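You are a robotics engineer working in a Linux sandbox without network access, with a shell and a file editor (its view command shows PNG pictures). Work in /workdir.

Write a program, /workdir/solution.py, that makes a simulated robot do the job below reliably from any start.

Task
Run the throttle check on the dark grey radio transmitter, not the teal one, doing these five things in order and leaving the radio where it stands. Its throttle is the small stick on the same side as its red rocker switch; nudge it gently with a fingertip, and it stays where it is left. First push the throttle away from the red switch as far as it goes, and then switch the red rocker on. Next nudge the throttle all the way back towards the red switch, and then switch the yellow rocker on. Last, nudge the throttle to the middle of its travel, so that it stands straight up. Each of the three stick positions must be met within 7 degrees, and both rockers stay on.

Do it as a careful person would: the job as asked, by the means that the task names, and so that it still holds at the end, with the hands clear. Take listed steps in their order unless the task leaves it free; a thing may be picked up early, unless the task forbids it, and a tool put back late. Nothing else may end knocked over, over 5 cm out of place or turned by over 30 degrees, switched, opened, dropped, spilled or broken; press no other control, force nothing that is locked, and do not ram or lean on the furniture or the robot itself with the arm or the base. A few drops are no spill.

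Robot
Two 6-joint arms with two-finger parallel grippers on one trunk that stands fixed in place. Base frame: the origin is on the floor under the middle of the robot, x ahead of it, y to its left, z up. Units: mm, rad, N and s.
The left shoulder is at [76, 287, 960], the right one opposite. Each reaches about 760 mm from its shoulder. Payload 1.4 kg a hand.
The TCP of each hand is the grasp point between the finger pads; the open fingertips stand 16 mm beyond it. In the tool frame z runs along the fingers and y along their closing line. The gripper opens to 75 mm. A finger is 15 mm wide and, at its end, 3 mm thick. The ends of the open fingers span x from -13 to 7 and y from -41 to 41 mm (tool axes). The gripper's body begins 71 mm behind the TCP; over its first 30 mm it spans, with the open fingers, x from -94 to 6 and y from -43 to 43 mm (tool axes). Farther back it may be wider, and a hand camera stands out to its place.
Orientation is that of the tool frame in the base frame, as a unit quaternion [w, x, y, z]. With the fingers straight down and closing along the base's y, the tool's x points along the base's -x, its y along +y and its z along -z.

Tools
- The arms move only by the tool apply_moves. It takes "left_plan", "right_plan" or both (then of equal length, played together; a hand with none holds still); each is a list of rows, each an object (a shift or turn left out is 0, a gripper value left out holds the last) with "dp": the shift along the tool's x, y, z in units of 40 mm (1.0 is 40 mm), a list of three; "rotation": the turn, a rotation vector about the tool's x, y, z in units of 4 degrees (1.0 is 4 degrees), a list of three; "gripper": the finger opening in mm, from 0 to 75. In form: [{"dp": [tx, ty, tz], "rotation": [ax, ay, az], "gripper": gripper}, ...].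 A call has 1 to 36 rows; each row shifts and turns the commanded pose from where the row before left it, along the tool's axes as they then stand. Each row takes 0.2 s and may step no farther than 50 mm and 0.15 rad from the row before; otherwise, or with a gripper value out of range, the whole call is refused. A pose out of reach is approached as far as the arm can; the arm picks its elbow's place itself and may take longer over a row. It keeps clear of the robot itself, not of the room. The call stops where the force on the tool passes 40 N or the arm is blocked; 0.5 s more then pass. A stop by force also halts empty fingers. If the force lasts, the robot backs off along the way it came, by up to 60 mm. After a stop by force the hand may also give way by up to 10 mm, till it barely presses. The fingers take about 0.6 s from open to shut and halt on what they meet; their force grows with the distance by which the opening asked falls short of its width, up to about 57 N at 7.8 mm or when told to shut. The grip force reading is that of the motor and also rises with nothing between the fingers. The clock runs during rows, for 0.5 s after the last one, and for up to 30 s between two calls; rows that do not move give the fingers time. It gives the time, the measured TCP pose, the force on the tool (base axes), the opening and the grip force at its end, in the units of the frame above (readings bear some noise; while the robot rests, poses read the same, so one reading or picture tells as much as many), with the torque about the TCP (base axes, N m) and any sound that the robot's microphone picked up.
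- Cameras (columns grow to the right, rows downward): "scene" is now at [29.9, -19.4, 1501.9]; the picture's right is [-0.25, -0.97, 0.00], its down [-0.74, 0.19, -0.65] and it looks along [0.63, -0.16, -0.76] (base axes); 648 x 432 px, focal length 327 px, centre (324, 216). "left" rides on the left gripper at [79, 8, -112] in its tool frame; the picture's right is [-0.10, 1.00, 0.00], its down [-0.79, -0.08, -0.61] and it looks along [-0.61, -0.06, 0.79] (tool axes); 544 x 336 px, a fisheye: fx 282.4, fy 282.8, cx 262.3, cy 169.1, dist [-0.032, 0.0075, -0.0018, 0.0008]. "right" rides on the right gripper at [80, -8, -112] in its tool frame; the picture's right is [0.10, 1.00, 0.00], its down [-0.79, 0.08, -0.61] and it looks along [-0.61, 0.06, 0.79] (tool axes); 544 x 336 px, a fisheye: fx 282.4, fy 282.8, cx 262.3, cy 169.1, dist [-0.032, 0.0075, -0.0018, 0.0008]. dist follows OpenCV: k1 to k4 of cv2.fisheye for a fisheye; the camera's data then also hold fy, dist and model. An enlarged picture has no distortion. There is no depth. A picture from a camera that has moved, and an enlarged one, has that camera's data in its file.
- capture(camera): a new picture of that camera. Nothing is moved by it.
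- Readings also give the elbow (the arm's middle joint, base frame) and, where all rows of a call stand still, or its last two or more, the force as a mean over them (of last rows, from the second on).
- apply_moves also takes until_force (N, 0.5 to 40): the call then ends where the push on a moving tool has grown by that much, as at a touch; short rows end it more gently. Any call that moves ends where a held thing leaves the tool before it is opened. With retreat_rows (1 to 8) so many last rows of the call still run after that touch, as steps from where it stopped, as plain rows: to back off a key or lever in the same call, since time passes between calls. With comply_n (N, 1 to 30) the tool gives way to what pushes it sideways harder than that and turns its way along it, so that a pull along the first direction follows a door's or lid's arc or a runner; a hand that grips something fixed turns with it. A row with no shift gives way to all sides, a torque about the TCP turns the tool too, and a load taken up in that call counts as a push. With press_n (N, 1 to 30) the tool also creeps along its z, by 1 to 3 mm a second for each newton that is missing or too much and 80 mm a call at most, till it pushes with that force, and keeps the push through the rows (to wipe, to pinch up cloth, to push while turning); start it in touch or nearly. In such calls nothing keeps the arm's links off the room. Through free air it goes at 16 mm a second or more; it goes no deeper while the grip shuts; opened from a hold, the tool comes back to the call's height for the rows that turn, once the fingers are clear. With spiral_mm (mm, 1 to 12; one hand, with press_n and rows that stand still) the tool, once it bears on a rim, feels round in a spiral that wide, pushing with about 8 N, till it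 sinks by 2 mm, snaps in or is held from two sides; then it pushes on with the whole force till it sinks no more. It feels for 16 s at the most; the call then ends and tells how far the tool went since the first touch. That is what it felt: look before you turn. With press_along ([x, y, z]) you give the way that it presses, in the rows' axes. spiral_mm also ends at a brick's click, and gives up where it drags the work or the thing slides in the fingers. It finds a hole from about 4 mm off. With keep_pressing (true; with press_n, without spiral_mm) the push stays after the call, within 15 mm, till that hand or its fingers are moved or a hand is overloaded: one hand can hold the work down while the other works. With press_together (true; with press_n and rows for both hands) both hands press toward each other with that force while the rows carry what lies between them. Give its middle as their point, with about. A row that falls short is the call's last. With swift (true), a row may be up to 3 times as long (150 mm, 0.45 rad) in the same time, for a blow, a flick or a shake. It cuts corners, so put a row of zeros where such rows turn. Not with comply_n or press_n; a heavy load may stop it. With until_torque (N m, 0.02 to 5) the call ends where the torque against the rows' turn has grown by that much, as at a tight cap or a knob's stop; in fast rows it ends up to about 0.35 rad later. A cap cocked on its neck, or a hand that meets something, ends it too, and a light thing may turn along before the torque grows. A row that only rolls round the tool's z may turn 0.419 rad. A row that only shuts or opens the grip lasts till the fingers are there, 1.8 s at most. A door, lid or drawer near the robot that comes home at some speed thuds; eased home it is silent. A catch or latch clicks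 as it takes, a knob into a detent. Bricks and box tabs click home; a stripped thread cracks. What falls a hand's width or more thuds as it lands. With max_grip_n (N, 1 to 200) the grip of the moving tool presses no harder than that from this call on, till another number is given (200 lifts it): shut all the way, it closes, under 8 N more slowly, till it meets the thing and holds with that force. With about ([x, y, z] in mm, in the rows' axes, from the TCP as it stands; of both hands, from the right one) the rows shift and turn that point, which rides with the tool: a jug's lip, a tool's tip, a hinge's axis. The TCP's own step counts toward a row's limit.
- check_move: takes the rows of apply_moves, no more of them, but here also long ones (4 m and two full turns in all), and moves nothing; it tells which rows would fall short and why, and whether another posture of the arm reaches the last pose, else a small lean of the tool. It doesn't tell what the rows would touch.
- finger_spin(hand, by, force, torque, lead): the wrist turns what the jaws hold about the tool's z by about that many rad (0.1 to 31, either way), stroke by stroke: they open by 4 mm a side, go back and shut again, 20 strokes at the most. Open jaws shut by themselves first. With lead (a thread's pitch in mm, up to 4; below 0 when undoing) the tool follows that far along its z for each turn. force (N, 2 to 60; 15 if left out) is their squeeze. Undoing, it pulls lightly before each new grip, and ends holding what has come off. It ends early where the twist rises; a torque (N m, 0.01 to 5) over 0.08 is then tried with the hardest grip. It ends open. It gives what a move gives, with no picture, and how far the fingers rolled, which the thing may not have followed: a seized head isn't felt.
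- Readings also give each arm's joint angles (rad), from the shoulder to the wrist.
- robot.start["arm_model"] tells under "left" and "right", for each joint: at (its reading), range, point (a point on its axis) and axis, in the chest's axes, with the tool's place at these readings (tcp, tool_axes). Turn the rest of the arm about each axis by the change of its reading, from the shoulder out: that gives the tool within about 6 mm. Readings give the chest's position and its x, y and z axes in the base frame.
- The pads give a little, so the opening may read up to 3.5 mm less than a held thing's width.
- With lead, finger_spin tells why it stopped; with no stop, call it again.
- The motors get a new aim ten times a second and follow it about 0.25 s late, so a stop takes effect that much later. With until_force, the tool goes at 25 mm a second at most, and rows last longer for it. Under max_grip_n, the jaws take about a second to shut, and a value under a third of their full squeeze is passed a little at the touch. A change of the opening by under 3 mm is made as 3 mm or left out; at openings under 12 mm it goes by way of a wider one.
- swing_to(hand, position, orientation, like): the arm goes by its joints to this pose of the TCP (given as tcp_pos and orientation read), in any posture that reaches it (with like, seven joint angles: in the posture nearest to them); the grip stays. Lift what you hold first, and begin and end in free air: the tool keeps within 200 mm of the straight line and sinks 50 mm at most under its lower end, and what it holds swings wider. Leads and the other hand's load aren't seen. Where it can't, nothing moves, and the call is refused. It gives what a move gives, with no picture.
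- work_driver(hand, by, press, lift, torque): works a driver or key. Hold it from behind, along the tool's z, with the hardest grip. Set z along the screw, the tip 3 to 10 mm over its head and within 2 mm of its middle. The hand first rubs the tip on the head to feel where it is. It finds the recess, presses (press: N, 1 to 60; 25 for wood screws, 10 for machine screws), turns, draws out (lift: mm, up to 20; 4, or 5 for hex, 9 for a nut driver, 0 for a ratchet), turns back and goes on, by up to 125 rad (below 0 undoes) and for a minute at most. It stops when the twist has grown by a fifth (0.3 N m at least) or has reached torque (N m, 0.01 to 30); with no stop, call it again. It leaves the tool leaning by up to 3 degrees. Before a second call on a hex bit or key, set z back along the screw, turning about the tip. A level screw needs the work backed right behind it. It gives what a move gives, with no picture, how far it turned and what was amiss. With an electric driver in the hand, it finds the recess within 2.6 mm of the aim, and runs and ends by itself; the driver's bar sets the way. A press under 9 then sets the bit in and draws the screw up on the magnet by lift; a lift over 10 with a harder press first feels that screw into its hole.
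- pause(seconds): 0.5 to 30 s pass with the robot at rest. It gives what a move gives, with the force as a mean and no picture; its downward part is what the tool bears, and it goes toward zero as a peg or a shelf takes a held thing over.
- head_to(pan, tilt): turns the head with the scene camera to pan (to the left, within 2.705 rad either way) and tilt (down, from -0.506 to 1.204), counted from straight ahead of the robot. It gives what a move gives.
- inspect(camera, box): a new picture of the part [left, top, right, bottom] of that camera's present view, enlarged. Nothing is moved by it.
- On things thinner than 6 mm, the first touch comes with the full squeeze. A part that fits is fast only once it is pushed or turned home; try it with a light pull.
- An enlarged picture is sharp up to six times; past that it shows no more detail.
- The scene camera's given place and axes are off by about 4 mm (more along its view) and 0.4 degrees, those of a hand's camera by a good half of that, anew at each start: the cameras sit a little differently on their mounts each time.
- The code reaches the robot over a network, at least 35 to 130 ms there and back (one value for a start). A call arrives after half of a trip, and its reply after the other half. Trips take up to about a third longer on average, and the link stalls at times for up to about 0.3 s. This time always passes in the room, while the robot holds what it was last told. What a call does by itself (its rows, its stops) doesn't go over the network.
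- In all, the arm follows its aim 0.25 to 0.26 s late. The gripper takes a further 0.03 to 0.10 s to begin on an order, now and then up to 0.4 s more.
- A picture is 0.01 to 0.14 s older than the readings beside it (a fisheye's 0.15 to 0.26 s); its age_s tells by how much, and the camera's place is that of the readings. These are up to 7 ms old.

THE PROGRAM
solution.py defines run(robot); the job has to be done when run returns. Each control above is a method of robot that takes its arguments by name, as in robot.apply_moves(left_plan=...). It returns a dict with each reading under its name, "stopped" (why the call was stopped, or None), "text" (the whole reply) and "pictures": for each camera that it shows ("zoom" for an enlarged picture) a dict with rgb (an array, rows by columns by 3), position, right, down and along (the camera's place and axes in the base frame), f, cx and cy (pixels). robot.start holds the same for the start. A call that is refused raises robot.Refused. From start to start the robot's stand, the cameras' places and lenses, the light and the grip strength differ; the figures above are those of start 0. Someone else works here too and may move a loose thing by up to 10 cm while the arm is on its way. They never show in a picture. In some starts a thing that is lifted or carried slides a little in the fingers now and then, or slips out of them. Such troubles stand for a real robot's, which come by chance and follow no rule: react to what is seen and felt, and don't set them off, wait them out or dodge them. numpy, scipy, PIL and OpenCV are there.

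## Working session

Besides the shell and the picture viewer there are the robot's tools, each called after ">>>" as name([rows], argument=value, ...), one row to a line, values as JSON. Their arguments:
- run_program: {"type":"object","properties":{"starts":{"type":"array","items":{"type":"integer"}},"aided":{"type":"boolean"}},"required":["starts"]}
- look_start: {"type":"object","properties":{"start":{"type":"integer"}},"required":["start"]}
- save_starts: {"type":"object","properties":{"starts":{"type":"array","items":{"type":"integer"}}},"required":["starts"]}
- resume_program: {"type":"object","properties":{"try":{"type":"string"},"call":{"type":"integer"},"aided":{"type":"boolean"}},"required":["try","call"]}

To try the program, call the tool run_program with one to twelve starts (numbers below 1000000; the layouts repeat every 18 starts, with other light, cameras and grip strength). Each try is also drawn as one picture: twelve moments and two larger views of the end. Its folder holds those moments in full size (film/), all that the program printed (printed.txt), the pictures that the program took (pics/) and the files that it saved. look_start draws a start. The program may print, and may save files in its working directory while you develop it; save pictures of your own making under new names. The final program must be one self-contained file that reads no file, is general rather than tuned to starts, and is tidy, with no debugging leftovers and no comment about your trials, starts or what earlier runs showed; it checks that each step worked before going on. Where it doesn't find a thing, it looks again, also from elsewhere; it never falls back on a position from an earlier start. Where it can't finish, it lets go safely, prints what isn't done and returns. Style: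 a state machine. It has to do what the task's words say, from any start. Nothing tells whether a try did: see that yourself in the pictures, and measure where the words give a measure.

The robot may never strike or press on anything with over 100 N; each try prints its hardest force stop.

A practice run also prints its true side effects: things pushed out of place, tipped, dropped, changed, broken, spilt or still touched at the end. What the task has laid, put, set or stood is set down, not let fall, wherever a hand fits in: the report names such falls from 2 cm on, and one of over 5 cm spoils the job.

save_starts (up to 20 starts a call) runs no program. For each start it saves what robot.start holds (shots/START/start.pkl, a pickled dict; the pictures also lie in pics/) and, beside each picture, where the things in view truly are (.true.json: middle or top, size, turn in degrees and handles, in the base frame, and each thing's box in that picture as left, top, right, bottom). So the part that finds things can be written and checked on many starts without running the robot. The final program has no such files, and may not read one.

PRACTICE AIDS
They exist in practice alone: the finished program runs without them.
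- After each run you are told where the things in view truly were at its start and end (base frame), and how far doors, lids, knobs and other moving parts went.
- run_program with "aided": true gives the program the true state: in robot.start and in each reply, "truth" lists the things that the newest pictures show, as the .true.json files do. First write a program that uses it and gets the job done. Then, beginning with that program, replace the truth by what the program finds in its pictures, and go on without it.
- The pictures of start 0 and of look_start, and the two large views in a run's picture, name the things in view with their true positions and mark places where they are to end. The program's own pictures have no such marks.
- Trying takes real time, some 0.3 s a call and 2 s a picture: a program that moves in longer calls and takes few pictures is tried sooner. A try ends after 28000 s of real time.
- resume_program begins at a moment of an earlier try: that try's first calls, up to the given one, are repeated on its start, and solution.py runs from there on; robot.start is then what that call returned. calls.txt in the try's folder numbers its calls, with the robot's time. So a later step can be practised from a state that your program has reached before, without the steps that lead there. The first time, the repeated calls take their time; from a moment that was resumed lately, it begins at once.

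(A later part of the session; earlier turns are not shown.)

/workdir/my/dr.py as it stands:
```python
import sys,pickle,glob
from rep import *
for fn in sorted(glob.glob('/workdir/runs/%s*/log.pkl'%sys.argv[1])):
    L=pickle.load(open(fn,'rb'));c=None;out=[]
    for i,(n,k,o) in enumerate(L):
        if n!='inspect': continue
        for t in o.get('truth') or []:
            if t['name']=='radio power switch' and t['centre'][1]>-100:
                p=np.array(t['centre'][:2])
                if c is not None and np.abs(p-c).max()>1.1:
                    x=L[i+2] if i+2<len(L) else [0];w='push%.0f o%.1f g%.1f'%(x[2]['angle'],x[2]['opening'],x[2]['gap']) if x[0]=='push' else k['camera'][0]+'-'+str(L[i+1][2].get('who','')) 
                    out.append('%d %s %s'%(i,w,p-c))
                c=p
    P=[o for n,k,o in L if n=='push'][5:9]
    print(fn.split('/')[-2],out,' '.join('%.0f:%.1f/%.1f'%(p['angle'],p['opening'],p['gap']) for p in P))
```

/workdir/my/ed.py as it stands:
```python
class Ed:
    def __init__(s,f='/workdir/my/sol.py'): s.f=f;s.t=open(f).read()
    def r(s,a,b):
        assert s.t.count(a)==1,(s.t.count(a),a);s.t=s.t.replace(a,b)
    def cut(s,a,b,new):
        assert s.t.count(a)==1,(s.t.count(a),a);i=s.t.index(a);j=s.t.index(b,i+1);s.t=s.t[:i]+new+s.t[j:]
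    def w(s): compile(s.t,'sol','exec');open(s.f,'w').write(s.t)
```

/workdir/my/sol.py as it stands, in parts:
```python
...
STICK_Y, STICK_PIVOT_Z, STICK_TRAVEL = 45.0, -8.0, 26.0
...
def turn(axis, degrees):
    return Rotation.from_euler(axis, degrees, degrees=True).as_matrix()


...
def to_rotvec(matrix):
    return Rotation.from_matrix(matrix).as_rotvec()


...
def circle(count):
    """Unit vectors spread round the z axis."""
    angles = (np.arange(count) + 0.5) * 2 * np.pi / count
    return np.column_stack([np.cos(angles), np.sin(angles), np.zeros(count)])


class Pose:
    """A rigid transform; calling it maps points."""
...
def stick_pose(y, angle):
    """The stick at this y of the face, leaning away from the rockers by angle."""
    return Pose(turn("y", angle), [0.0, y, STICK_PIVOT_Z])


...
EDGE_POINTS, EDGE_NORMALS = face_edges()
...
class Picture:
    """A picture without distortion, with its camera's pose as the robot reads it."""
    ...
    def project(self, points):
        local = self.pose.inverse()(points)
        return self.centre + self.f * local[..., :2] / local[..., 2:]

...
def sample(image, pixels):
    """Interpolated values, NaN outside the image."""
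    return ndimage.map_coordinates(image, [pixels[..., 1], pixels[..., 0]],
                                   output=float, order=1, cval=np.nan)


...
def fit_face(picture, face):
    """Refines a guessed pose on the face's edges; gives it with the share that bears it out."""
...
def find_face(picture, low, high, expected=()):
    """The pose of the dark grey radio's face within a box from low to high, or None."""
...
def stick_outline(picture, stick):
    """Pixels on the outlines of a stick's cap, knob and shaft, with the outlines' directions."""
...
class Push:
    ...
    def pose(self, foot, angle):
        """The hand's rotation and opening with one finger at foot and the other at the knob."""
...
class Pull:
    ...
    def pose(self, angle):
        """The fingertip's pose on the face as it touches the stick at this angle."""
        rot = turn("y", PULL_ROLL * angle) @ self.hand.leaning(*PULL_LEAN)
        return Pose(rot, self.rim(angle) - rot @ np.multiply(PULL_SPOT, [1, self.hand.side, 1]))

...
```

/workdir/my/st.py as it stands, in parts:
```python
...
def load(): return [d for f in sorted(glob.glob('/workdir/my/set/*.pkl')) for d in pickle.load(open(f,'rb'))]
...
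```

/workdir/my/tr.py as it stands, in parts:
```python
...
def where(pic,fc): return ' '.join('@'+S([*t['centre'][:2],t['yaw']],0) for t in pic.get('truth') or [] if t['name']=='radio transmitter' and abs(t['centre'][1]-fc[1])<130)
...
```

>>> run_program(starts=[0,1], aided=true)

```text
start 0: the program ran to its end; ended at 492 s after 404 calls; force stops 0; side effects: none; picture: runs/028_start0/film.png
truly, at the start (base frame, mm): radio throttle stick middle [535.0, 45.0, 800.0], turned to -13.0 degrees (shut -26.0, open 26.0); radio power switch middle [492.0, 52.0, 783.0], turned to -7.0 degrees (shut -7.0, open 7.0); radio arm switch middle [492.0, -52.0, 783.0], turned to -7.0 degrees (shut -7.0, open 7.0); radio power switch middle [492.0, -248.0, 783.0], turned to -7.0 degrees (shut -7.0, open 7.0); radio roll stick middle [542.0, -45.0, 801.0], turned to 0.0 degrees (shut -26.0, open 26.0); radio throttle stick middle [529.0, -255.0, 797.0], turned to -26.0 degrees (shut -26.0, open 26.0); battery pack middle [470.0, 200.0, 759.0], turned 0.0 degrees; radio transmitter middle [533.0, 0.0, 759.0], turned -90.0 degrees; radio arm switch middle [492.0, -352.0, 783.0], turned to -7.0 degrees (shut -7.0, open 7.0); radio transmitter middle [533.0, -300.0, 759.0], turned -90.0 degrees; radio roll stick middle [542.0, -345.0, 801.0], turned to 0.0 degrees (shut -26.0, open 26.0); sign stand middle [473.0, 400.0, 781.0], turned -90.0 degrees; battery pack middle [610.0, 200.0, 762.0], turned -6.0 degrees
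truly, at the end (base frame, mm): radio throttle stick middle [578.0, 51.0, 801.0], turned to 2.3 degrees (shut -26.0, open 26.0); radio power switch middle [527.0, 56.0, 783.0], turned to 7.0 degrees (shut -7.0, open 7.0); radio arm switch middle [530.0, -48.0, 783.0], turned to 7.0 degrees (shut -7.0, open 7.0); radio power switch middle [492.0, -248.0, 783.0], turned to -7.0 degrees (shut -7.0, open 7.0); radio arm switch middle [492.0, -352.0, 783.0], turned to -7.0 degrees (shut -7.0, open 7.0); sign stand middle [473.0, 400.0, 781.0], turned -90.0 degrees; battery pack middle [470.0, 200.0, 759.0], turned 0.0 degrees; radio throttle stick middle [529.0, -255.0, 797.0], turned to -26.0 degrees (shut -26.0, open 26.0); radio roll stick middle [542.0, -345.0, 801.0], turned to 0.0 degrees (shut -26.0, open 26.0); radio transmitter middle [533.0, -300.0, 759.0], turned -90.0 degrees; battery pack middle [610.0, 200.0, 762.0], turned -6.0 degrees
truly, parts that move: radio throttle stick turns from -26 (shut) to 26 (open) degrees: -13 at the start, -13 to 18.6 on the way, 18.6 at the end; radio power switch turns from -7 (shut) to 7 (open) degrees: -7 at the start, -7 to -7 on the way, -7 at the end; radio arm switch turns from -7 (shut) to 7 (open) degrees: -7 at the start, -7 to -7 on the way, -7 at the end; radio power switch turns from -7 (shut) to 7 (open) degrees: -7 at the start, -7 to -7 on the way, -7 at the end; radio roll stick turns from -26 (shut) to 26 (open) degrees: 0 at the start, 0 to 0 on the way, 0 at the end; radio throttle stick turns from -26 (shut) to 26 (open) degrees: -26 at the start, -26 to -26 on the way, -26 at the end; radio arm switch turns from -7 (shut) to 7 (open) degrees: -7 at the start, -7 to -7 on the way, -7 at the end; radio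 roll stick turns from -26 (shut) to 26 (open) degrees: 0 at the start, 0 to 0 on the way, 0 at the end
THROTTLE_AWAY: stopped in row 3 (right hand): the arm was blocked (hand on something outside); the commanded pose is now the measured one
done: throttle pushed away from the red switch (+26.0 degrees)
done: red rocker switched on (+7.5 degrees)
done: throttle nudged back towards the red switch (-26.0 degrees)
done: yellow rocker switched on (+7.0 degrees)
done: throttle nudged to the middle (+2.2 degrees)
done: last look with the hands clear (+2.2 degrees)

start 1: the program ran to its end; ended at 427 s after 354 calls; force stops 0; side effects: none; picture: runs/028_start1/film.png
truly, at the start (base frame, mm): radio throttle stick middle [485.0, -5.0, 800.0], turned to -13.0 degrees (shut -26.0, open 26.0); radio power switch middle [442.0, 2.0, 783.0], turned to -7.0 degrees (shut -7.0, open 7.0); radio arm switch middle [442.0, -102.0, 783.0], turned to -7.0 degrees (shut -7.0, open 7.0); radio roll stick middle [492.0, -95.0, 801.0], turned to 0.0 degrees (shut -26.0, open 26.0); radio power switch middle [442.0, -298.0, 783.0], turned to -7.0 degrees (shut -7.0, open 7.0); battery pack middle [420.0, 150.0, 759.0], turned 0.0 degrees; radio bind button middle [496.0, -50.0, 781.0], slid to -0.0 (shut 0.0, open 3.0); radio transmitter middle [483.0, -50.0, 759.0], turned -90.0 degrees; radio throttle stick middle [479.0, -305.0, 797.0], turned to -26.0 degrees (shut -26.0, open 26.0); radio bind button middle [496.0, -350.0, 781.0], slid to -0.0 (shut 0.0, open 3.0); radio transmitter middle [483.0, -350.0, 759.0], turned -90.0 degrees; radio arm switch middle [442.0, -402.0, 783.0], turned to -7.0 degrees (shut -7.0, open 7.0); radio roll stick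 middle [492.0, -395.0, 801.0], turned to 0.0 degrees (shut -26.0, open 26.0); sign stand middle [423.0, 350.0, 781.0], turned -90.0 degrees; battery pack middle [560.0, 150.0, 762.0], turned -6.0 degrees
truly, at the end (base frame, mm): radio throttle stick middle [509.0, -5.0, 800.0], turned to -3.0 degrees (shut -26.0, open 26.0); radio power switch middle [461.0, 3.0, 783.0], turned to 7.0 degrees (shut -7.0, open 7.0); radio arm switch middle [459.0, -101.0, 783.0], turned to 7.0 degrees (shut -7.0, open 7.0); radio power switch middle [442.0, -298.0, 783.0], turned to -7.0 degrees (shut -7.0, open 7.0); sign stand middle [423.0, 350.0, 781.0], turned -90.0 degrees; radio throttle stick middle [479.0, -305.0, 797.0], turned to -26.0 degrees (shut -26.0, open 26.0); radio arm switch middle [442.0, -402.0, 783.0], turned to -7.0 degrees (shut -7.0, open 7.0); radio roll stick middle [492.0, -395.0, 801.0], turned to 0.0 degrees (shut -26.0, open 26.0); radio transmitter middle [483.0, -350.0, 759.0], turned -90.0 degrees; radio bind button middle [496.0, -350.0, 781.0], slid to -0.0 (shut 0.0, open 3.0); battery pack middle [420.0, 150.0, 759.0], turned 0.0 degrees; radio roll stick middle [509.0, -95.0, 801.0], turned to 0.0 degrees (shut -26.0, open 26.0); battery pack middle [560.0, 150.0, 762.0], turned -6.0 degrees; radio transmitter middle [501.0, -50.0, 759.0], turned -91.0 degrees; radio bind button middle [514.0, -50.0, 781.0], slid to -0.0 (shut 0.0, open 3.0); video goggles middle [627.0, 309.0, 789.0], turned -80.0 degrees
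truly, parts that move: radio throttle stick turns from -26 (shut) to 26 (open) degrees: -13 at the start, -13 to 20.5 on the way, 20.5 at the end; radio power switch turns from -7 (shut) to 7 (open) degrees: -7 at the start, -7 to -7 on the way, -7 at the end; radio arm switch turns from -7 (shut) to 7 (open) degrees: -7 at the start, -7 to -7 on the way, -7 at the end; radio roll stick turns from -26 (shut) to 26 (open) degrees: 0 at the start, 0 to 0 on the way, 0 at the end; radio power switch turns from -7 (shut) to 7 (open) degrees: -7 at the start, -7 to -7 on the way, -7 at the end; radio bind button slides from 0 (shut) to 3 (open) mm: -0 at the start, -0 to -0 on the way, -0 at the end; radio throttle stick turns from -26 (shut) to 26 (open) degrees: -26 at the start, -26 to -26 on the way, -26 at the end; radio arm switch turns from -7 (shut) to 7 (open) degrees: -7 at the start, -7 to -7 on the way, -7 at the end
done: throttle pushed away from the red switch (+26.0 degrees)
done: red rocker switched on (+7.0 degrees)
done: throttle nudged back towards the red switch (-26.0 degrees)
done: yellow rocker switched on (+6.0 degrees)
done: throttle nudged to the middle (-3.8 degrees)
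done: last look with the hands clear (-3.8 degrees)
```

```bash
cd /workdir/my && cp sol.py ../solution.py; python3 sm.py 028
```

```text
028_start0 drift34 settle6 17:H-13.4/-13.0 push(n8 ->18 N34 slip-1 h33-35 y3) 70:H19.8/18.6 99:STOP[m was blocked ] 100:SB push(n4 ->22 N34 slip0 h34-35 y2) 108:H26.0/26.0 click25 136:H26.0/26.0 pull(n13 F19 up2..3 y1 dr8) 249:H-16.6/-16.4 pull(n14 F16 up-0..1 y0 dr7) 360:H-26.0/-26.0 click26 395:H-26.0/-26.0 push(n9 ->11 N34 slip-1 h34-36 y3) 470:H9.0/10.9 pull(n13 F17 up-1..-0 y1 dr8) 578:H-5.8/-5.5 push(n5 ->2 N34 slip0 h33-35 y3) 625:H2.2/2.3 630:H2.2/2.3
028_start1 drift18 settle3 17:H-13.4/-13.0 push(n9 ->20 N34 slip-1 h33-35 y3) 74:H-/20.5 push(n4 ->25 N34 slip0 h35-35 y2) 119:H-/25.0 click27 158:H26.0/25.0 pull(n13 F20 up-3..-2 y1 dr7) 248:H-19.4/-19.2 pull(n18 F15 up-2..-1 y1 dr5) 357:H-26.0/-26.0 click25 391:H-26.0/-26.0 push(n9 ->8 N34 slip-1 h34-35 y3) 451:H8.6/8.9 pull(n15 F17 up-0..0 y1 dr6) 555:H-3.8/-3.0 559:H-3.8/-3.0
```

```bash
cd /workdir/my && python3 dr.py 028 | sed 's/ o[0-9.]* g[0-9.]*//g'; python3 tr.py 028_start0 80 108 | cut -c1-110; python3 - <<'E'
import pickle,numpy as np
L=pickle.load(open('/workdir/runs/028_start0/log.pkl','rb'))
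for i in (95,99):
    n,k,o=L[i];print(i,[np.round(np.array(r['dp'])*40).tolist() for r in k['right_plan']],o['right_tcp_pos'],o['right_joint angles'],o['right_force'],o['right_finger_gap'])
E
```

```text
028_start0 ['69 s- [2. 0.]', '92 push19 [3. 1.]', '96 push22 [12.  2.]', '107 s- [2. 0.]', '159 r-touch [2. 1.]', '440 push-23 [6. 1.]', '469 s- [2. 0.]', '624 s- [4. 0.]'] 2:54.0/51.3 11:57.6/54.7 18:60.7/58.9 9:0.0/50.2
028_start1 ['73 s- [2. 0.]', '109 push25 [10.  0.]', '118 s- [ 2. -1.]', '463 r-touch [2. 1.]'] -2:54.4/50.0 4:57.7/54.0 13:60.9/58.3 20:64.0/61.9
82 r touc -25 36 12 e 1.0 1.0 1.7 r4  18.6 536 0 -90 0
85 r poin -26 37 12  r1  18.6 536 0 -90 0
86 push 8.6 (18.6) open 0/50.2 foot -50.6 31.6 on -3.5 29.4 F 7 -34 read -7 1 32 @536 0 -90
89 r poin -26 37 13  r2  18.6 536 0 -90 0
90 push 6.0 (18.6) open 0/50.2 foot -50.8 31.5 on -3.5 31.7 F 7 -34 read -4 2 33 @536 0 -90
93 r poin -23 37 14  r2  19.0 538 0 -91 0
94 push 18.9 (19.0) open 60/58.5 foot -50.9 31.4 on -1.6 34.0 F 7 -34 read -10 -2 32 @538 0 -91
97 r poin -22 37 14  r2  21.9 551 2 -91 0
98 push 21.7 (21.9) open 63/60.4 foot -51.0 31.3 on -1.4 34.6 F 6 -34 read -13 -3 32 @551 2 -91
100 SETBACK stopped in row 3 (right hand): the arm was blocked (hand on something outside); the commanded pose
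108 head  26.0 26.0 
95 [[1.0, 7.0, 1.0], [1.0, 6.0, 1.0], [0.0, 0.0, 0.0]] [529.8, 31.8, 790.5] [0.553, 0.979, 0.0, 1.229, 0.56, 1.607, 1.918] [-13.2, -3.2, 31.7] 60.4
99 [[2.0, -5.0, 5.0], [2.0, -6.0, 5.0], [0.0, 0.0, 0.0]] [551.0, 44.1, 807.6] [0.545, 1.042, 0.0, 1.049, 0.648, 1.581, 1.909] [-8.5, -5.4, 2.5] 65.7
```

```bash
cd /workdir/my && python3 - <<'E'
from ed import *
e=Ed()
e.r("(5.5, 0.0, -31.0), (7.0, 0.0, -34.0)]","(4.0, 0.0, -30.0), (5.0, 0.0, -32.0)]")
e.r("(3.5, 3.5, 5.0, 5.5, 5.5, 5.5)","(3.5, 4.0, 4.5, 5.0, 5.0, 5.0)")
e.w()
E
python3 mock.py | tail -1; cp sol.py ../solution.py; grep -n "open(\|pickle\|truth" ../solution.py
```

```text
done: last look with the hands clear (+0.9 degrees)
```

>>> run_program(starts=[118,227,336,445,554,663])

```text
start 118: the program ran to its end; ended at 240 s after 197 calls; force stops 0; side effects: none; picture: runs/029_start118/film.png
truly, at the start (base frame, mm): radio throttle stick middle [485.0, -5.0, 800.0], turned to -13.0 degrees (shut -26.0, open 26.0); radio power switch middle [442.0, 2.0, 783.0], turned to -7.0 degrees (shut -7.0, open 7.0); radio arm switch middle [442.0, -102.0, 783.0], turned to -7.0 degrees (shut -7.0, open 7.0); radio roll stick middle [492.0, -95.0, 801.0], turned to 0.0 degrees (shut -26.0, open 26.0); radio power switch middle [442.0, -298.0, 783.0], turned to -7.0 degrees (shut -7.0, open 7.0); battery pack middle [420.0, 150.0, 759.0], turned 0.0 degrees; radio throttle stick middle [479.0, -305.0, 797.0], turned to -26.0 degrees (shut -26.0, open 26.0); radio bind button middle [496.0, -50.0, 781.0], slid to -0.0 (shut 0.0, open 3.0); radio transmitter middle [483.0, -50.0, 759.0], turned -90.0 degrees; radio bind button middle [496.0, -350.0, 781.0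], slid to -0.0 (shut 0.0, open 3.0); radio transmitter middle [483.0, -350.0, 759.0], turned -90.0 degrees; radio arm switch middle [442.0, -402.0, 783.0], turned to -7.0 degrees (shut -7.0, open 7.0); radio roll stick middle [492.0, -395.0, 801.0], turned to 0.0 degrees (shut -26.0, open 26.0); battery pack middle [560.0, 150.0, 762.0], turned -6.0 degrees; sign stand middle [423.0, 350.0, 781.0], turned -90.0 degrees
truly, at the end (base frame, mm): radio throttle stick middle [496.0, -5.0, 801.0], turned to 1.1 degrees (shut -26.0, open 26.0); radio power switch middle [445.0, 3.0, 783.0], turned to 7.0 degrees (shut -7.0, open 7.0); radio arm switch middle [444.0, -101.0, 783.0], turned to 7.0 degrees (shut -7.0, open 7.0); radio power switch middle [442.0, -298.0, 783.0], turned to -7.0 degrees (shut -7.0, open 7.0); sign stand middle [423.0, 350.0, 781.0], turned -90.0 degrees; radio throttle stick middle [479.0, -305.0, 797.0], turned to -26.0 degrees (shut -26.0, open 26.0); radio arm switch middle [442.0, -402.0, 783.0], turned to -7.0 degrees (shut -7.0, open 7.0); radio roll stick middle [492.0, -395.0, 801.0], turned to 0.0 degrees (shut -26.0, open 26.0); radio transmitter middle [483.0, -350.0, 759.0], turned -90.0 degrees; battery pack middle [420.0, 150.0, 759.0], turned 0.0 degrees; radio transmitter middle [486.0, -50.0, 759.0], turned -90.0 degrees; radio bind button middle [499.0, -50.0, 781.0], slid to -0.0 (shut 0.0, open 3.0); battery pack middle [560.0, 150.0, 762.0], turned -6.0 degrees; video goggles middle [627.0, 309.0, 789.0], turned -80.0 degrees
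truly, parts that move: radio throttle stick turns from -26 (shut) to 26 (open) degrees: -13 at the start, -13 to 26 on the way, 26 at the end; radio power switch turns from -7 (shut) to 7 (open) degrees: -7 at the start, -7 to -7 on the way, -7 at the end; radio arm switch turns from -7 (shut) to 7 (open) degrees: -7 at the start, -7 to -7 on the way, -7 at the end; radio roll stick turns from -26 (shut) to 26 (open) degrees: 0 at the start, 0 to 0 on the way, 0 at the end; radio power switch turns from -7 (shut) to 7 (open) degrees: -7 at the start, -7 to -7 on the way, -7 at the end; radio throttle stick turns from -26 (shut) to 26 (open) degrees: -26 at the start, -26 to -26 on the way, -26 at the end; radio bind button slides from 0 (shut) to 3 (open) mm: -0 at the start, -0 to -0 on the way, -0 at the end; radio arm switch turns from -7 (shut) to 7 (open) degrees: -7 at the start, -7 to -7 on the way, -7 at the end
done: throttle pushed away from the red switch (+26.0 degrees)
done: red rocker switched on (+7.0 degrees)
done: throttle nudged back towards the red switch (-25.8 degrees)
done: yellow rocker switched on (+6.5 degrees)
done: throttle nudged to the middle (+1.0 degrees)
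done: last look with the hands clear (+1.0 degrees)

start 227: the program ran to its end; ended at 222 s after 187 calls; force stops 0; side effects: none; picture: runs/029_start227/film.png
truly, at the start (base frame, mm): radio throttle stick middle [485.0, 45.0, 800.0], turned to -13.0 degrees (shut -26.0, open 26.0); radio power switch middle [442.0, 52.0, 783.0], turned to -7.0 degrees (shut -7.0, open 7.0); radio arm switch middle [442.0, -52.0, 783.0], turned to -7.0 degrees (shut -7.0, open 7.0); battery pack middle [420.0, 200.0, 759.0], turned 0.0 degrees; radio roll stick middle [492.0, -45.0, 801.0], turned to 0.0 degrees (shut -26.0, open 26.0); radio power switch middle [442.0, -248.0, 783.0], turned to -7.0 degrees (shut -7.0, open 7.0); radio transmitter middle [483.0, 0.0, 759.0], turned -90.0 degrees; radio throttle stick middle [479.0, -255.0, 797.0], turned to -26.0 degrees (shut -26.0, open 26.0); battery pack middle [560.0, 200.0, 762.0], turned -6.0 degrees; sign stand middle [423.0, 400.0, 781.0], turned -90.0 degrees; radio transmitter middle [483.0, -300.0, 759.0], turned -90.0 degrees; radio bind button middle [496.0, -300.0, 781.0], slid to -0.0 (shut 0.0, open 3.0); radio arm switch middle [442.0, -352.0, 783.0], turned to -7.0 degrees (shut -7.0, open 7.0); radio roll stick middle [492.0, -345.0, 801.0], turned to 0.0 degrees (shut -26.0, open 26.0)
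truly, at the end (base frame, mm): radio throttle stick middle [498.0, 44.0, 801.0], turned to 1.3 degrees (shut -26.0, open 26.0); radio power switch middle [448.0, 52.0, 783.0], turned to 7.0 degrees (shut -7.0, open 7.0); radio arm switch middle [446.0, -52.0, 783.0], turned to 7.0 degrees (shut -7.0, open 7.0); radio arm switch middle [442.0, -352.0, 783.0], turned to -7.0 degrees (shut -7.0, open 7.0); radio power switch middle [442.0, -248.0, 783.0], turned to -7.0 degrees (shut -7.0, open 7.0); sign stand middle [423.0, 400.0, 781.0], turned -90.0 degrees; radio throttle stick middle [479.0, -255.0, 797.0], turned to -26.0 degrees (shut -26.0, open 26.0); battery pack middle [420.0, 200.0, 759.0], turned 0.0 degrees; radio roll stick middle [492.0, -345.0, 801.0], turned to 0.0 degrees (shut -26.0, open 26.0); radio transmitter middle [483.0, -300.0, 759.0], turned -90.0 degrees; radio bind button middle [496.0, -300.0, 781.0], slid to -0.0 (shut 0.0, open 3.0); battery pack middle [560.0, 200.0, 762.0], turned -6.0 degrees; radio roll stick middle [496.0, -46.0, 801.0], turned to 0.0 degrees (shut -26.0, open 26.0); video goggles middle [627.0, 358.0, 789.0], turned -80.0 degrees
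truly, parts that move: radio throttle stick turns from -26 (shut) to 26 (open) degrees: -13 at the start, -13 to 26 on the way, 26 at the end; radio power switch turns from -7 (shut) to 7 (open) degrees: -7 at the start, -7 to -7 on the way, -7 at the end; radio arm switch turns from -7 (shut) to 7 (open) degrees: -7 at the start, -7 to -7 on the way, -7 at the end; radio roll stick turns from -26 (shut) to 26 (open) degrees: 0 at the start, 0 to 0 on the way, 0 at the end; radio power switch turns from -7 (shut) to 7 (open) degrees: -7 at the start, -7 to -7 on the way, -7 at the end; radio throttle stick turns from -26 (shut) to 26 (open) degrees: -26 at the start, -26 to -26 on the way, -26 at the end; radio bind button slides from 0 (shut) to 3 (open) mm: -0 at the start, -0 to -0 on the way, -0 at the end; radio arm switch turns from -7 (shut) to 7 (open) degrees: -7 at the start, -7 to -7 on the way, -7 at the end
done: throttle pushed away from the red switch (+26.0 degrees)
done: red rocker switched on (+6.5 degrees)
done: throttle nudged back towards the red switch (-25.0 degrees)
done: yellow rocker switched on (+7.0 degrees)
done: throttle nudged to the middle (+1.0 degrees)
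done: last look with the hands clear (+1.0 degrees)

start 336: the program ran to its end; ended at 227 s after 193 calls; force stops 0; side effects: none; picture: runs/029_start336/film.png
truly, at the start (base frame, mm): radio throttle stick middle [535.0, 45.0, 800.0], turned to -13.0 degrees (shut -26.0, open 26.0); radio power switch middle [492.0, 52.0, 783.0], turned to -7.0 degrees (shut -7.0, open 7.0); radio arm switch middle [492.0, -52.0, 783.0], turned to -7.0 degrees (shut -7.0, open 7.0); battery pack middle [470.0, 200.0, 759.0], turned 0.0 degrees; radio power switch middle [492.0, -248.0, 783.0], turned to -7.0 degrees (shut -7.0, open 7.0); radio throttle stick middle [529.0, -255.0, 797.0], turned to -26.0 degrees (shut -26.0, open 26.0); radio roll stick middle [542.0, -45.0, 801.0], turned to 0.0 degrees (shut -26.0, open 26.0); radio transmitter middle [533.0, 0.0, 759.0], turned -90.0 degrees; radio arm switch middle [492.0, -352.0, 783.0], turned to -7.0 degrees (shut -7.0, open 7.0); radio transmitter middle [533.0, -300.0, 759.0], turned -90.0 degrees; radio roll stick middle [542.0, -345.0, 801.0], turned to 0.0 degrees (shut -26.0, open 26.0); sign stand middle [473.0, 400.0, 781.0], turned -90.0 degrees; battery pack middle [610.0, 200.0, 762.0], turned -6.0 degrees
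truly, at the end (base frame, mm): radio throttle stick middle [547.0, 45.0, 801.0], turned to -0.3 degrees (shut -26.0, open 26.0); radio power switch middle [497.0, 53.0, 783.0], turned to 7.0 degrees (shut -7.0, open 7.0); radio arm switch middle [496.0, -51.0, 783.0], turned to 7.0 degrees (shut -7.0, open 7.0); radio power switch middle [492.0, -248.0, 783.0], turned to -7.0 degrees (shut -7.0, open 7.0); radio arm switch middle [492.0, -352.0, 783.0], turned to -7.0 degrees (shut -7.0, open 7.0); sign stand middle [473.0, 400.0, 781.0], turned -90.0 degrees; battery pack middle [470.0, 200.0, 759.0], turned 0.0 degrees; radio throttle stick middle [529.0, -255.0, 797.0], turned to -26.0 degrees (shut -26.0, open 26.0); radio roll stick middle [542.0, -345.0, 801.0], turned to 0.0 degrees (shut -26.0, open 26.0); radio transmitter middle [533.0, -300.0, 759.0], turned -90.0 degrees; radio roll stick middle [546.0, -45.0, 801.0], turned to -0.1 degrees (shut -26.0, open 26.0); battery pack middle [610.0, 200.0, 762.0], turned -6.0 degrees
truly, parts that move: radio throttle stick turns from -26 (shut) to 26 (open) degrees: -13 at the start, -13 to 26 on the way, 26 at the end; radio power switch turns from -7 (shut) to 7 (open) degrees: -7 at the start, -7 to -7 on the way, -7 at the end; radio arm switch turns from -7 (shut) to 7 (open) degrees: -7 at the start, -7 to -7 on the way, -7 at the end; radio power switch turns from -7 (shut) to 7 (open) degrees: -7 at the start, -7 to -7 on the way, -7 at the end; radio throttle stick turns from -26 (shut) to 26 (open) degrees: -26 at the start, -26 to -26 on the way, -26 at the end; radio roll stick turns from -26 (shut) to 26 (open) degrees: 0 at the start, 0 to 0 on the way, 0 at the end; radio arm switch turns from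 -7 (shut) to 7 (open) degrees: -7 at the start, -7 to -7 on the way, -7 at the end; radio roll stick turns from -26 (shut) to 26 (open) degrees: 0 at the start, 0 to 0 on the way, 0 at the end
done: throttle pushed away from the red switch (+25.8 degrees)
done: red rocker switched on (+6.5 degrees)
done: throttle nudged back towards the red switch (-26.0 degrees)
done: yellow rocker switched on (+6.5 degrees)
done: throttle nudged to the middle (-0.6 degrees)
done: last look with the hands clear (-0.6 degrees)

start 445: the program ran to its end; ended at 220 s after 188 calls; force stops 0; side effects: none; picture: runs/029_start445/film.png
truly, at the start (base frame, mm): radio throttle stick middle [485.0, -5.0, 800.0], turned to -13.0 degrees (shut -26.0, open 26.0); radio power switch middle [442.0, 2.0, 783.0], turned to -7.0 degrees (shut -7.0, open 7.0); radio arm switch middle [442.0, -102.0, 783.0], turned to -7.0 degrees (shut -7.0, open 7.0); radio roll stick middle [492.0, -95.0, 801.0], turned to 0.0 degrees (shut -26.0, open 26.0); battery pack middle [420.0, 150.0, 759.0], turned 0.0 degrees; radio power switch middle [442.0, -298.0, 783.0], turned to -7.0 degrees (shut -7.0, open 7.0); radio bind button middle [496.0, -50.0, 781.0], slid to -0.0 (shut 0.0, open 3.0); radio transmitter middle [483.0, -50.0, 759.0], turned -90.0 degrees; radio throttle stick middle [479.0, -305.0, 797.0], turned to -26.0 degrees (shut -26.0, open 26.0); radio bind button middle [496.0, -350.0, 781.0], slid to -0.0 (shut 0.0, open 3.0); radio transmitter middle [483.0, -350.0, 759.0], turned -90.0 degrees; radio arm switch middle [442.0, -402.0, 783.0], turned to -7.0 degrees (shut -7.0, open 7.0); radio roll stick middle [492.0, -395.0, 801.0], turned to 0.0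 degrees (shut -26.0, open 26.0); sign stand middle [423.0, 350.0, 781.0], turned -90.0 degrees; battery pack middle [560.0, 150.0, 762.0], turned -6.0 degrees
truly, at the end (base frame, mm): radio throttle stick middle [504.0, -4.0, 800.0], turned to 2.8 degrees (shut -26.0, open 26.0); radio power switch middle [452.0, 4.0, 783.0], turned to 7.0 degrees (shut -7.0, open 7.0); radio arm switch middle [450.0, -100.0, 783.0], turned to 7.0 degrees (shut -7.0, open 7.0); radio power switch middle [442.0, -298.0, 783.0], turned to -7.0 degrees (shut -7.0, open 7.0); sign stand middle [423.0, 350.0, 781.0], turned -90.0 degrees; radio throttle stick middle [479.0, -305.0, 797.0], turned to -26.0 degrees (shut -26.0, open 26.0); radio arm switch middle [442.0, -402.0, 783.0], turned to -7.0 degrees (shut -7.0, open 7.0); radio roll stick middle [492.0, -395.0, 801.0], turned to 0.0 degrees (shut -26.0, open 26.0); radio transmitter middle [483.0, -350.0, 759.0], turned -90.0 degrees; battery pack middle [420.0, 150.0, 759.0], turned 0.0 degrees; radio roll stick middle [500.0, -94.0, 801.0], turned to -0.1 degrees (shut -26.0, open 26.0); battery pack middle [560.0, 150.0, 762.0], turned -6.0 degrees; radio transmitter middle [493.0, -48.0, 759.0], turned -91.0 degrees; radio bind button middle [505.0, -49.0, 781.0], slid to -0.0 (shut 0.0, open 3.0); video goggles middle [627.0, 309.0, 789.0], turned -80.0 degrees
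truly, parts that move: radio throttle stick turns from -26 (shut) to 26 (open) degrees: -13 at the start, -13 to 18.8 on the way, 18.8 at the end; radio power switch turns from -7 (shut) to 7 (open) degrees: -7 at the start, -7 to -7 on the way, -7 at the end; radio arm switch turns from -7 (shut) to 7 (open) degrees: -7 at the start, -7 to -7 on the way, -7 at the end; radio roll stick turns from -26 (shut) to 26 (open) degrees: 0 at the start, 0 to 0 on the way, 0 at the end; radio power switch turns from -7 (shut) to 7 (open) degrees: -7 at the start, -7 to -7 on the way, -7 at the end; radio bind button slides from 0 (shut) to 3 (open) mm: -0 at the start, -0 to -0 on the way, -0 at the end; radio throttle stick turns from -26 (shut) to 26 (open) degrees: -26 at the start, -26 to -26 on the way, -26 at the end; radio arm switch turns from -7 (shut) to 7 (open) degrees: -7 at the start, -7 to -7 on the way, -7 at the end
done: throttle pushed away from the red switch (+26.0 degrees)
done: red rocker switched on (+5.5 degrees)
done: throttle nudged back towards the red switch (-25.4 degrees)
done: yellow rocker switched on (+7.0 degrees)
done: throttle nudged to the middle (+2.6 degrees)
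done: last look with the hands clear (+2.6 degrees)

start 554: the program ran to its end; ended at 233 s after 194 calls; force stops 0; side effects: none; picture: runs/029_start554/film.png
truly, at the start (base frame, mm): radio throttle stick middle [485.0, 45.0, 800.0], turned to -13.0 degrees (shut -26.0, open 26.0); radio power switch middle [442.0, 52.0, 783.0], turned to -7.0 degrees (shut -7.0, open 7.0); radio arm switch middle [442.0, -52.0, 783.0], turned to -7.0 degrees (shut -7.0, open 7.0); battery pack middle [420.0, 200.0, 759.0], turned 0.0 degrees; radio roll stick middle [492.0, -45.0, 801.0], turned to 0.0 degrees (shut -26.0, open 26.0); radio power switch middle [442.0, -248.0, 783.0], turned to -7.0 degrees (shut -7.0, open 7.0); radio throttle stick middle [479.0, -255.0, 797.0], turned to -26.0 degrees (shut -26.0, open 26.0); radio transmitter middle [483.0, 0.0, 759.0], turned -90.0 degrees; radio arm switch middle [442.0, -352.0, 783.0], turned to -7.0 degrees (shut -7.0, open 7.0); radio transmitter middle [483.0, -300.0, 759.0], turned -90.0 degrees; radio roll stick middle [492.0, -345.0, 801.0], turned to 0.0 degrees (shut -26.0, open 26.0); battery pack middle [560.0, 200.0, 762.0], turned -6.0 degrees; sign stand middle [423.0, 400.0, 781.0], turned -90.0 degrees
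truly, at the end (base frame, mm): radio throttle stick middle [501.0, 46.0, 801.0], turned to 1.8 degrees (shut -26.0, open 26.0); radio power switch middle [450.0, 54.0, 783.0], turned to 7.0 degrees (shut -7.0, open 7.0); radio arm switch middle [448.0, -50.0, 783.0], turned to 7.0 degrees (shut -7.0, open 7.0); radio power switch middle [442.0, -248.0, 783.0], turned to -7.0 degrees (shut -7.0, open 7.0); radio arm switch middle [442.0, -352.0, 783.0], turned to -7.0 degrees (shut -7.0, open 7.0); sign stand middle [423.0, 400.0, 781.0], turned -90.0 degrees; radio throttle stick middle [479.0, -255.0, 797.0], turned to -26.0 degrees (shut -26.0, open 26.0); battery pack middle [420.0, 200.0, 759.0], turned 0.0 degrees; radio roll stick middle [492.0, -345.0, 801.0], turned to 0.0 degrees (shut -26.0, open 26.0); radio transmitter middle [483.0, -300.0, 759.0], turned -90.0 degrees; battery pack middle [560.0, 200.0, 762.0], turned -6.0 degrees; radio roll stick middle [498.0, -44.0, 801.0], turned to -0.1 degrees (shut -26.0, open 26.0); video goggles middle [627.0, 359.0, 789.0], turned -80.0 degrees
truly, parts that move: radio throttle stick turns from -26 (shut) to 26 (open) degrees: -13 at the start, -13 to 21.4 on the way, 21.4 at the end; radio power switch turns from -7 (shut) to 7 (open) degrees: -7 at the start, -7 to -7 on the way, -7 at the end; radio arm switch turns from -7 (shut) to 7 (open) degrees: -7 at the start, -7 to -7 on the way, -7 at the end; radio roll stick turns from -26 (shut) to 26 (open) degrees: 0 at the start, 0 to 0 on the way, 0 at the end; radio power switch turns from -7 (shut) to 7 (open) degrees: -7 at the start, -7 to -7 on the way, -7 at the end; radio throttle stick turns from -26 (shut) to 26 (open) degrees: -26 at the start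, -26 to -26 on the way, -26 at the end; radio arm switch turns from -7 (shut) to 7 (open) degrees: -7 at the start, -7 to -7 on the way, -7 at the end; radio roll stick turns from -26 (shut) to 26 (open) degrees: 0 at the start, 0 to 0 on the way, 0 at the end
done: throttle pushed away from the red switch (+26.0 degrees)
done: red rocker switched on (+6.5 degrees)
done: throttle nudged back towards the red switch (-26.0 degrees)
done: yellow rocker switched on (+7.0 degrees)
done: throttle nudged to the middle (+1.8 degrees)
done: last look with the hands clear (+1.8 degrees)

start 663: the program ran to its end; ended at 215 s after 176 calls; force stops 0; side effects: none; picture: runs/029_start663/film.png
truly, at the start (base frame, mm): radio power switch middle [442.0, 2.0, 783.0], turned to -7.0 degrees (shut -7.0, open 7.0); radio arm switch middle [442.0, -102.0, 783.0], turned to -7.0 degrees (shut -7.0, open 7.0); battery pack middle [420.0, 150.0, 759.0], turned 0.0 degrees; radio roll stick middle [492.0, -95.0, 801.0], turned to 0.0 degrees (shut -26.0, open 26.0); radio power switch middle [442.0, -298.0, 783.0], turned to -7.0 degrees (shut -7.0, open 7.0); radio throttle stick middle [479.0, -305.0, 797.0], turned to -26.0 degrees (shut -26.0, open 26.0); radio transmitter middle [483.0, -50.0, 759.0], turned -90.0 degrees; sign stand middle [423.0, 350.0, 781.0], turned -90.0 degrees; battery pack middle [560.0, 150.0, 762.0], turned -6.0 degrees; radio bind button middle [496.0, -350.0, 781.0], slid to -0.0 (shut 0.0, open 3.0); radio transmitter middle [483.0, -350.0, 759.0], turned -90.0 degrees; radio arm switch middle [442.0, -402.0, 783.0], turned to -7.0 degrees (shut -7.0, open 7.0); radio roll stick middle [492.0, -395.0, 801.0],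 turned to 0.0 degrees (shut -26.0, open 26.0); video goggles middle [627.0, 309.0, 789.0], turned -80.0 degrees
truly, at the end (base frame, mm): radio throttle stick middle [506.0, -5.0, 797.0], turned to 26.0 degrees (shut -26.0, open 26.0); radio power switch middle [443.0, 2.0, 783.0], turned to 7.0 degrees (shut -7.0, open 7.0); radio arm switch middle [443.0, -102.0, 783.0], turned to -7.0 degrees (shut -7.0, open 7.0); radio power switch middle [442.0, -298.0, 783.0], turned to -7.0 degrees (shut -7.0, open 7.0); sign stand middle [423.0, 350.0, 781.0], turned -90.0 degrees; radio throttle stick middle [479.0, -305.0, 797.0], turned to -26.0 degrees (shut -26.0, open 26.0); radio arm switch middle [442.0, -402.0, 783.0], turned to -7.0 degrees (shut -7.0, open 7.0); radio roll stick middle [492.0, -395.0, 801.0], turned to 0.0 degrees (shut -26.0, open 26.0); radio transmitter middle [483.0, -350.0, 759.0], turned -90.0 degrees; radio bind button middle [496.0, -350.0, 781.0], slid to -0.0 (shut 0.0, open 3.0); battery pack middle [420.0, 150.0, 759.0], turned 0.0 degrees; radio roll stick middle [492.0, -95.0, 801.0], turned to -0.1 degrees (shut -26.0, open 26.0); radio transmitter middle [484.0, -50.0, 759.0], turned -90.0 degrees; radio bind button middle [497.0, -50.0, 781.0], slid to -0.0 (shut 0.0, open 3.0); battery pack middle [560.0, 150.0, 762.0], turned -6.0 degrees; video goggles middle [627.0, 309.0, 789.0], turned -80.0 degrees
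truly, parts that move: radio power switch turns from -7 (shut) to 7 (open) degrees: -7 at the start, -7 to -7 on the way, -7 at the end; radio arm switch turns from -7 (shut) to 7 (open) degrees: -7 at the start, -7 to -7 on the way, -7 at the end; radio roll stick turns from -26 (shut) to 26 (open) degrees: 0 at the start, -0.1 to 0 on the way, -0.1 at the end; radio power switch turns from -7 (shut) to 7 (open) degrees: -7 at the start, -7 to -7 on the way, -7 at the end; radio throttle stick turns from -26 (shut) to 26 (open) degrees: -26 at the start, -26 to -26 on the way, -26 at the end; radio bind button slides from 0 (shut) to 3 (open) mm: -0 at the start, -0 to -0 on the way, -0 at the end; radio arm switch turns from -7 (shut) to 7 (open) degrees: -7 at the start, -7 to -7 on the way, -7 at the end; radio roll stick turns from -26 (shut) to 26 (open) degrees: 0 at the start, 0 to 0 on the way, 0 at the end
done: throttle pushed away from the red switch (+26.0 degrees)
done: red rocker switched on (+6.5 degrees)
THROTTLE_BACK: the throttle cannot be made out
THROTTLE_BACK: the throttle cannot be made out
THROTTLE_BACK: the throttle cannot be made out
THROTTLE_BACK: the throttle cannot be made out
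THROTTLE_BACK: the throttle cannot be made out
THROTTLE_BACK: the throttle cannot be made out
THROTTLE_BACK: the throttle cannot be made out
THROTTLE_BACK: the throttle cannot be made out
THROTTLE_BACK: the throttle cannot be made out
not done: throttle nudged back towards the red switch; yellow rocker switched on; throttle nudged to the middle; last look with the hands clear
```

```bash
cd /workdir/runs/029_start663 && tail -16 calls.txt | cut -c1-90; ls pics | tail -8; cat pics/$(ls pics | grep json | tail -1) | head -c 500
```

```text
161 197.5 s apply_moves
162 197.6 s inspect
163 197.9 s inspect
164 198.3 s inspect
165 198.7 s inspect
166 200.2 s apply_moves
167 203.6 s apply_moves
168 204.7 s head_to
169 204.8 s capture
170 205.0 s inspect
171 209.8 s apply_moves
172 209.9 s inspect
173 210.2 s inspect
174 210.6 s inspect
175 211.0 s inspect
176 214.9 s apply_moves
198_zoom.json
198_zoom.png
199_zoom.json
199_zoom.png
200_zoom.json
200_zoom.png
201_zoom.json
201_zoom.png
{"position": [451.5, -47.5, 963.9], "right": [-0.9256, 0.3545, -0.1327], "down": [0.191, 0.74, 0.645], "along": [0.3268, 0.5717, -0.7527], "f": 388.0, "cx": 272.5, "cy": 288.0, "age_s": 0.199}
```

```bash
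cd /workdir/my && cat > up.py <<'E'
import json,glob,sys,sol
from sol import *
def pic(run,n):
    b='/workdir/runs/%s/pics/%03d_zoom'%(run,int(n));d=json.load(open(b+'.json'));d['rgb']=cv2.imread(b+'.png')[...,::-1];return d
def face(P): return find_face(P,np.array([380,-140,700]),np.array([650,100,850]))
def scores(picture,face,y=45):
    angles = np.arange(-STICK_TRAVEL - 3, STICK_TRAVEL + 3, 0.4)
    pixels, along = np.stack([stick_outline(picture, face @ stick_pose(y, angle)) for angle in angles], axis=1)
    across, grey = along[..., ::-1] * [1, -1], picture.smooth
    before, edge, after = np.abs(np.diff([sample(grey, pixels + k * across) for k in (-3, -1, 1, 3)], axis=0))
    askew = np.abs(sample(grey, pixels + along) - sample(grey, pixels - along))
    s = np.nan_to_num(np.maximum((edge - askew - (before + after) / 4) / (edge + askew + 4), 0)).mean(axis=1);b=s.argmax();o=np.where(np.abs(angles-angles[b])>4,s,0)
    return np.round([angles[b],s[b],angles[o.argmax()],o.max()],2)
if __name__=='__main__':
    ims=[]
    for n in sys.argv[2:]:
        P=Picture(pic(sys.argv[1],n));F=face(P);print(n,scores(P,F));h=66 if P.pose.pos[2]>1300 else 100
        ims.append(cv2.resize(cv2.getRectSubPix(P.rgb,(2*h,2*h),tuple(map(float,P.project(F([0,45,15]))))),(400,400),interpolation=cv2.INTER_CUBIC))
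    cv2.imwrite('m.png',np.hstack(ims)[...,::-1])
E
python3 up.py 029_start663 197 200 201
```

```text
Traceback (most recent call last):
  File "/workdir/my/up.py", line 17, in <module>
    P=Picture(pic(sys.argv[1],n));F=face(P);print(n,scores(P,F));h=66 if P.pose.pos[2]>1300 else 100
              ~~~^^^^^^^^^^^^^^^
  File "/workdir/my/up.py", line 4, in pic
    b='/workdir/runs/%s/pics/%03d_zoom'%(run,int(n));d=json.load(open(b+'.json'));d['rgb']=cv2.imread(b+'.png')[...,::-1];return d
                                                                 ~~~~^^^^^^^^^^^
FileNotFoundError: [Errno 2] No such file or directory: '/workdir/runs/029_start663/pics/197_zoom.json'
```

View /workdir/my/m.png

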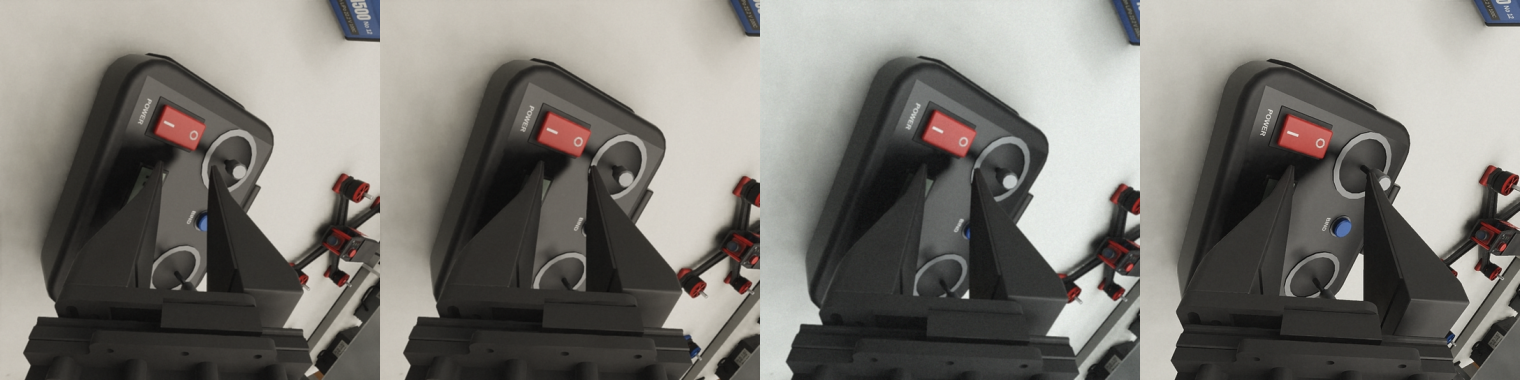

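```bash
cd /workdir/my && ls ../runs/029_start663/pics | grep png | tail -10 | tr '\n' ' '; N=$(ls ../runs/029_start663/pics | grep zoom.png | tail -5 | cut -c1-3 | sed -n '1p;4p;5p'); python3 up.py 029_start663 $N
```

```text
187_zoom.png 188_zoom.png 189_zoom.png 190_zoom.png 195_scene.png 196_zoom.png 198_zoom.png 199_zoom.png 200_zoom.png 201_zoom.png 196 [27.    0.37 22.6   0.35]
200 [ 1.4   0.1  27.4   0.09]
201 [ 1.4   0.09 27.4   0.09]
```

View /workdir/my/m.png

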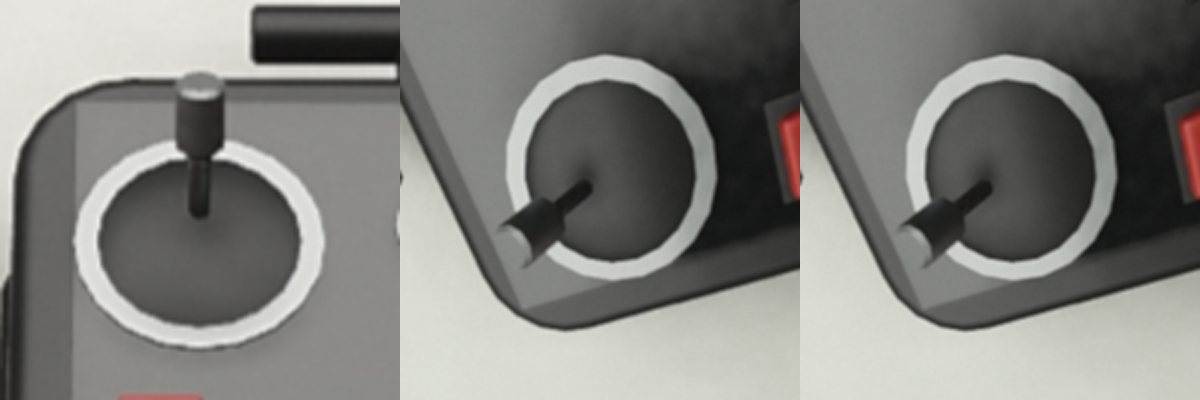

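```bash
cd /workdir/my && python3 - <<'E'
from up import *
ims=[]
for n in (196,200):
    P=Picture(pic('029_start663',n));F=face(P);print(n,fit_face(P,F)[1],np.degrees(to_rotvec(F.rot)).round(1))
    for t in(-3,-2,-1,0,1,2,3): print('  tilt',t,scores(P,F@Pose(np.eye(3),[0,45,0])@Pose(turn('x',t),[0,0,0]),0))
    h=50 if n==196 else 70;c=P.project(F([5,45,15]));z=500/(2*h)
    im=cv2.resize(cv2.getRectSubPix(P.rgb,(2*h,2*h),tuple(map(float,c))),(500,500),interpolation=cv2.INTER_CUBIC)
    for p in np.vstack([stick_outline(P,F@stick_pose(45,26))[0],P.project(F(EDGE_POINTS))]): cv2.circle(im,tuple(np.round((p-c)*z+249.5).astype(int)),1,(255,0,0),-1)
    ims.append(im)
cv2.imwrite('m.png',np.hstack(ims)[...,::-1])
E
```

```text
196 0.9522058823529411 [ 0.3 -0.2 -0. ]
  tilt -3 [26.2   0.22 21.8   0.13]
  tilt -2 [26.6   0.27 22.2   0.2 ]
  tilt -1 [27.4   0.33 22.6   0.31]
  tilt 0 [27.    0.37 22.6   0.35]
  tilt 1 [26.2   0.36 17.4   0.24]
  tilt 2 [27.    0.3  22.6   0.21]
  tilt 3 [26.6   0.24 22.2   0.16]
200 0.4588235294117647 [-1.5  2.3  6.2]
  tilt -3 [-0.2   0.1   7.4   0.09]
  tilt -2 [0.6  0.11 7.8  0.09]
  tilt -1 [1.   0.11 8.2  0.08]
  tilt 0 [ 1.4   0.1  27.4   0.09]
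  tilt 1 [27.    0.11  1.8   0.11]
  tilt 2 [26.6   0.16 -0.6   0.1 ]
  tilt 3 [26.6   0.25  3.4   0.1 ]
```

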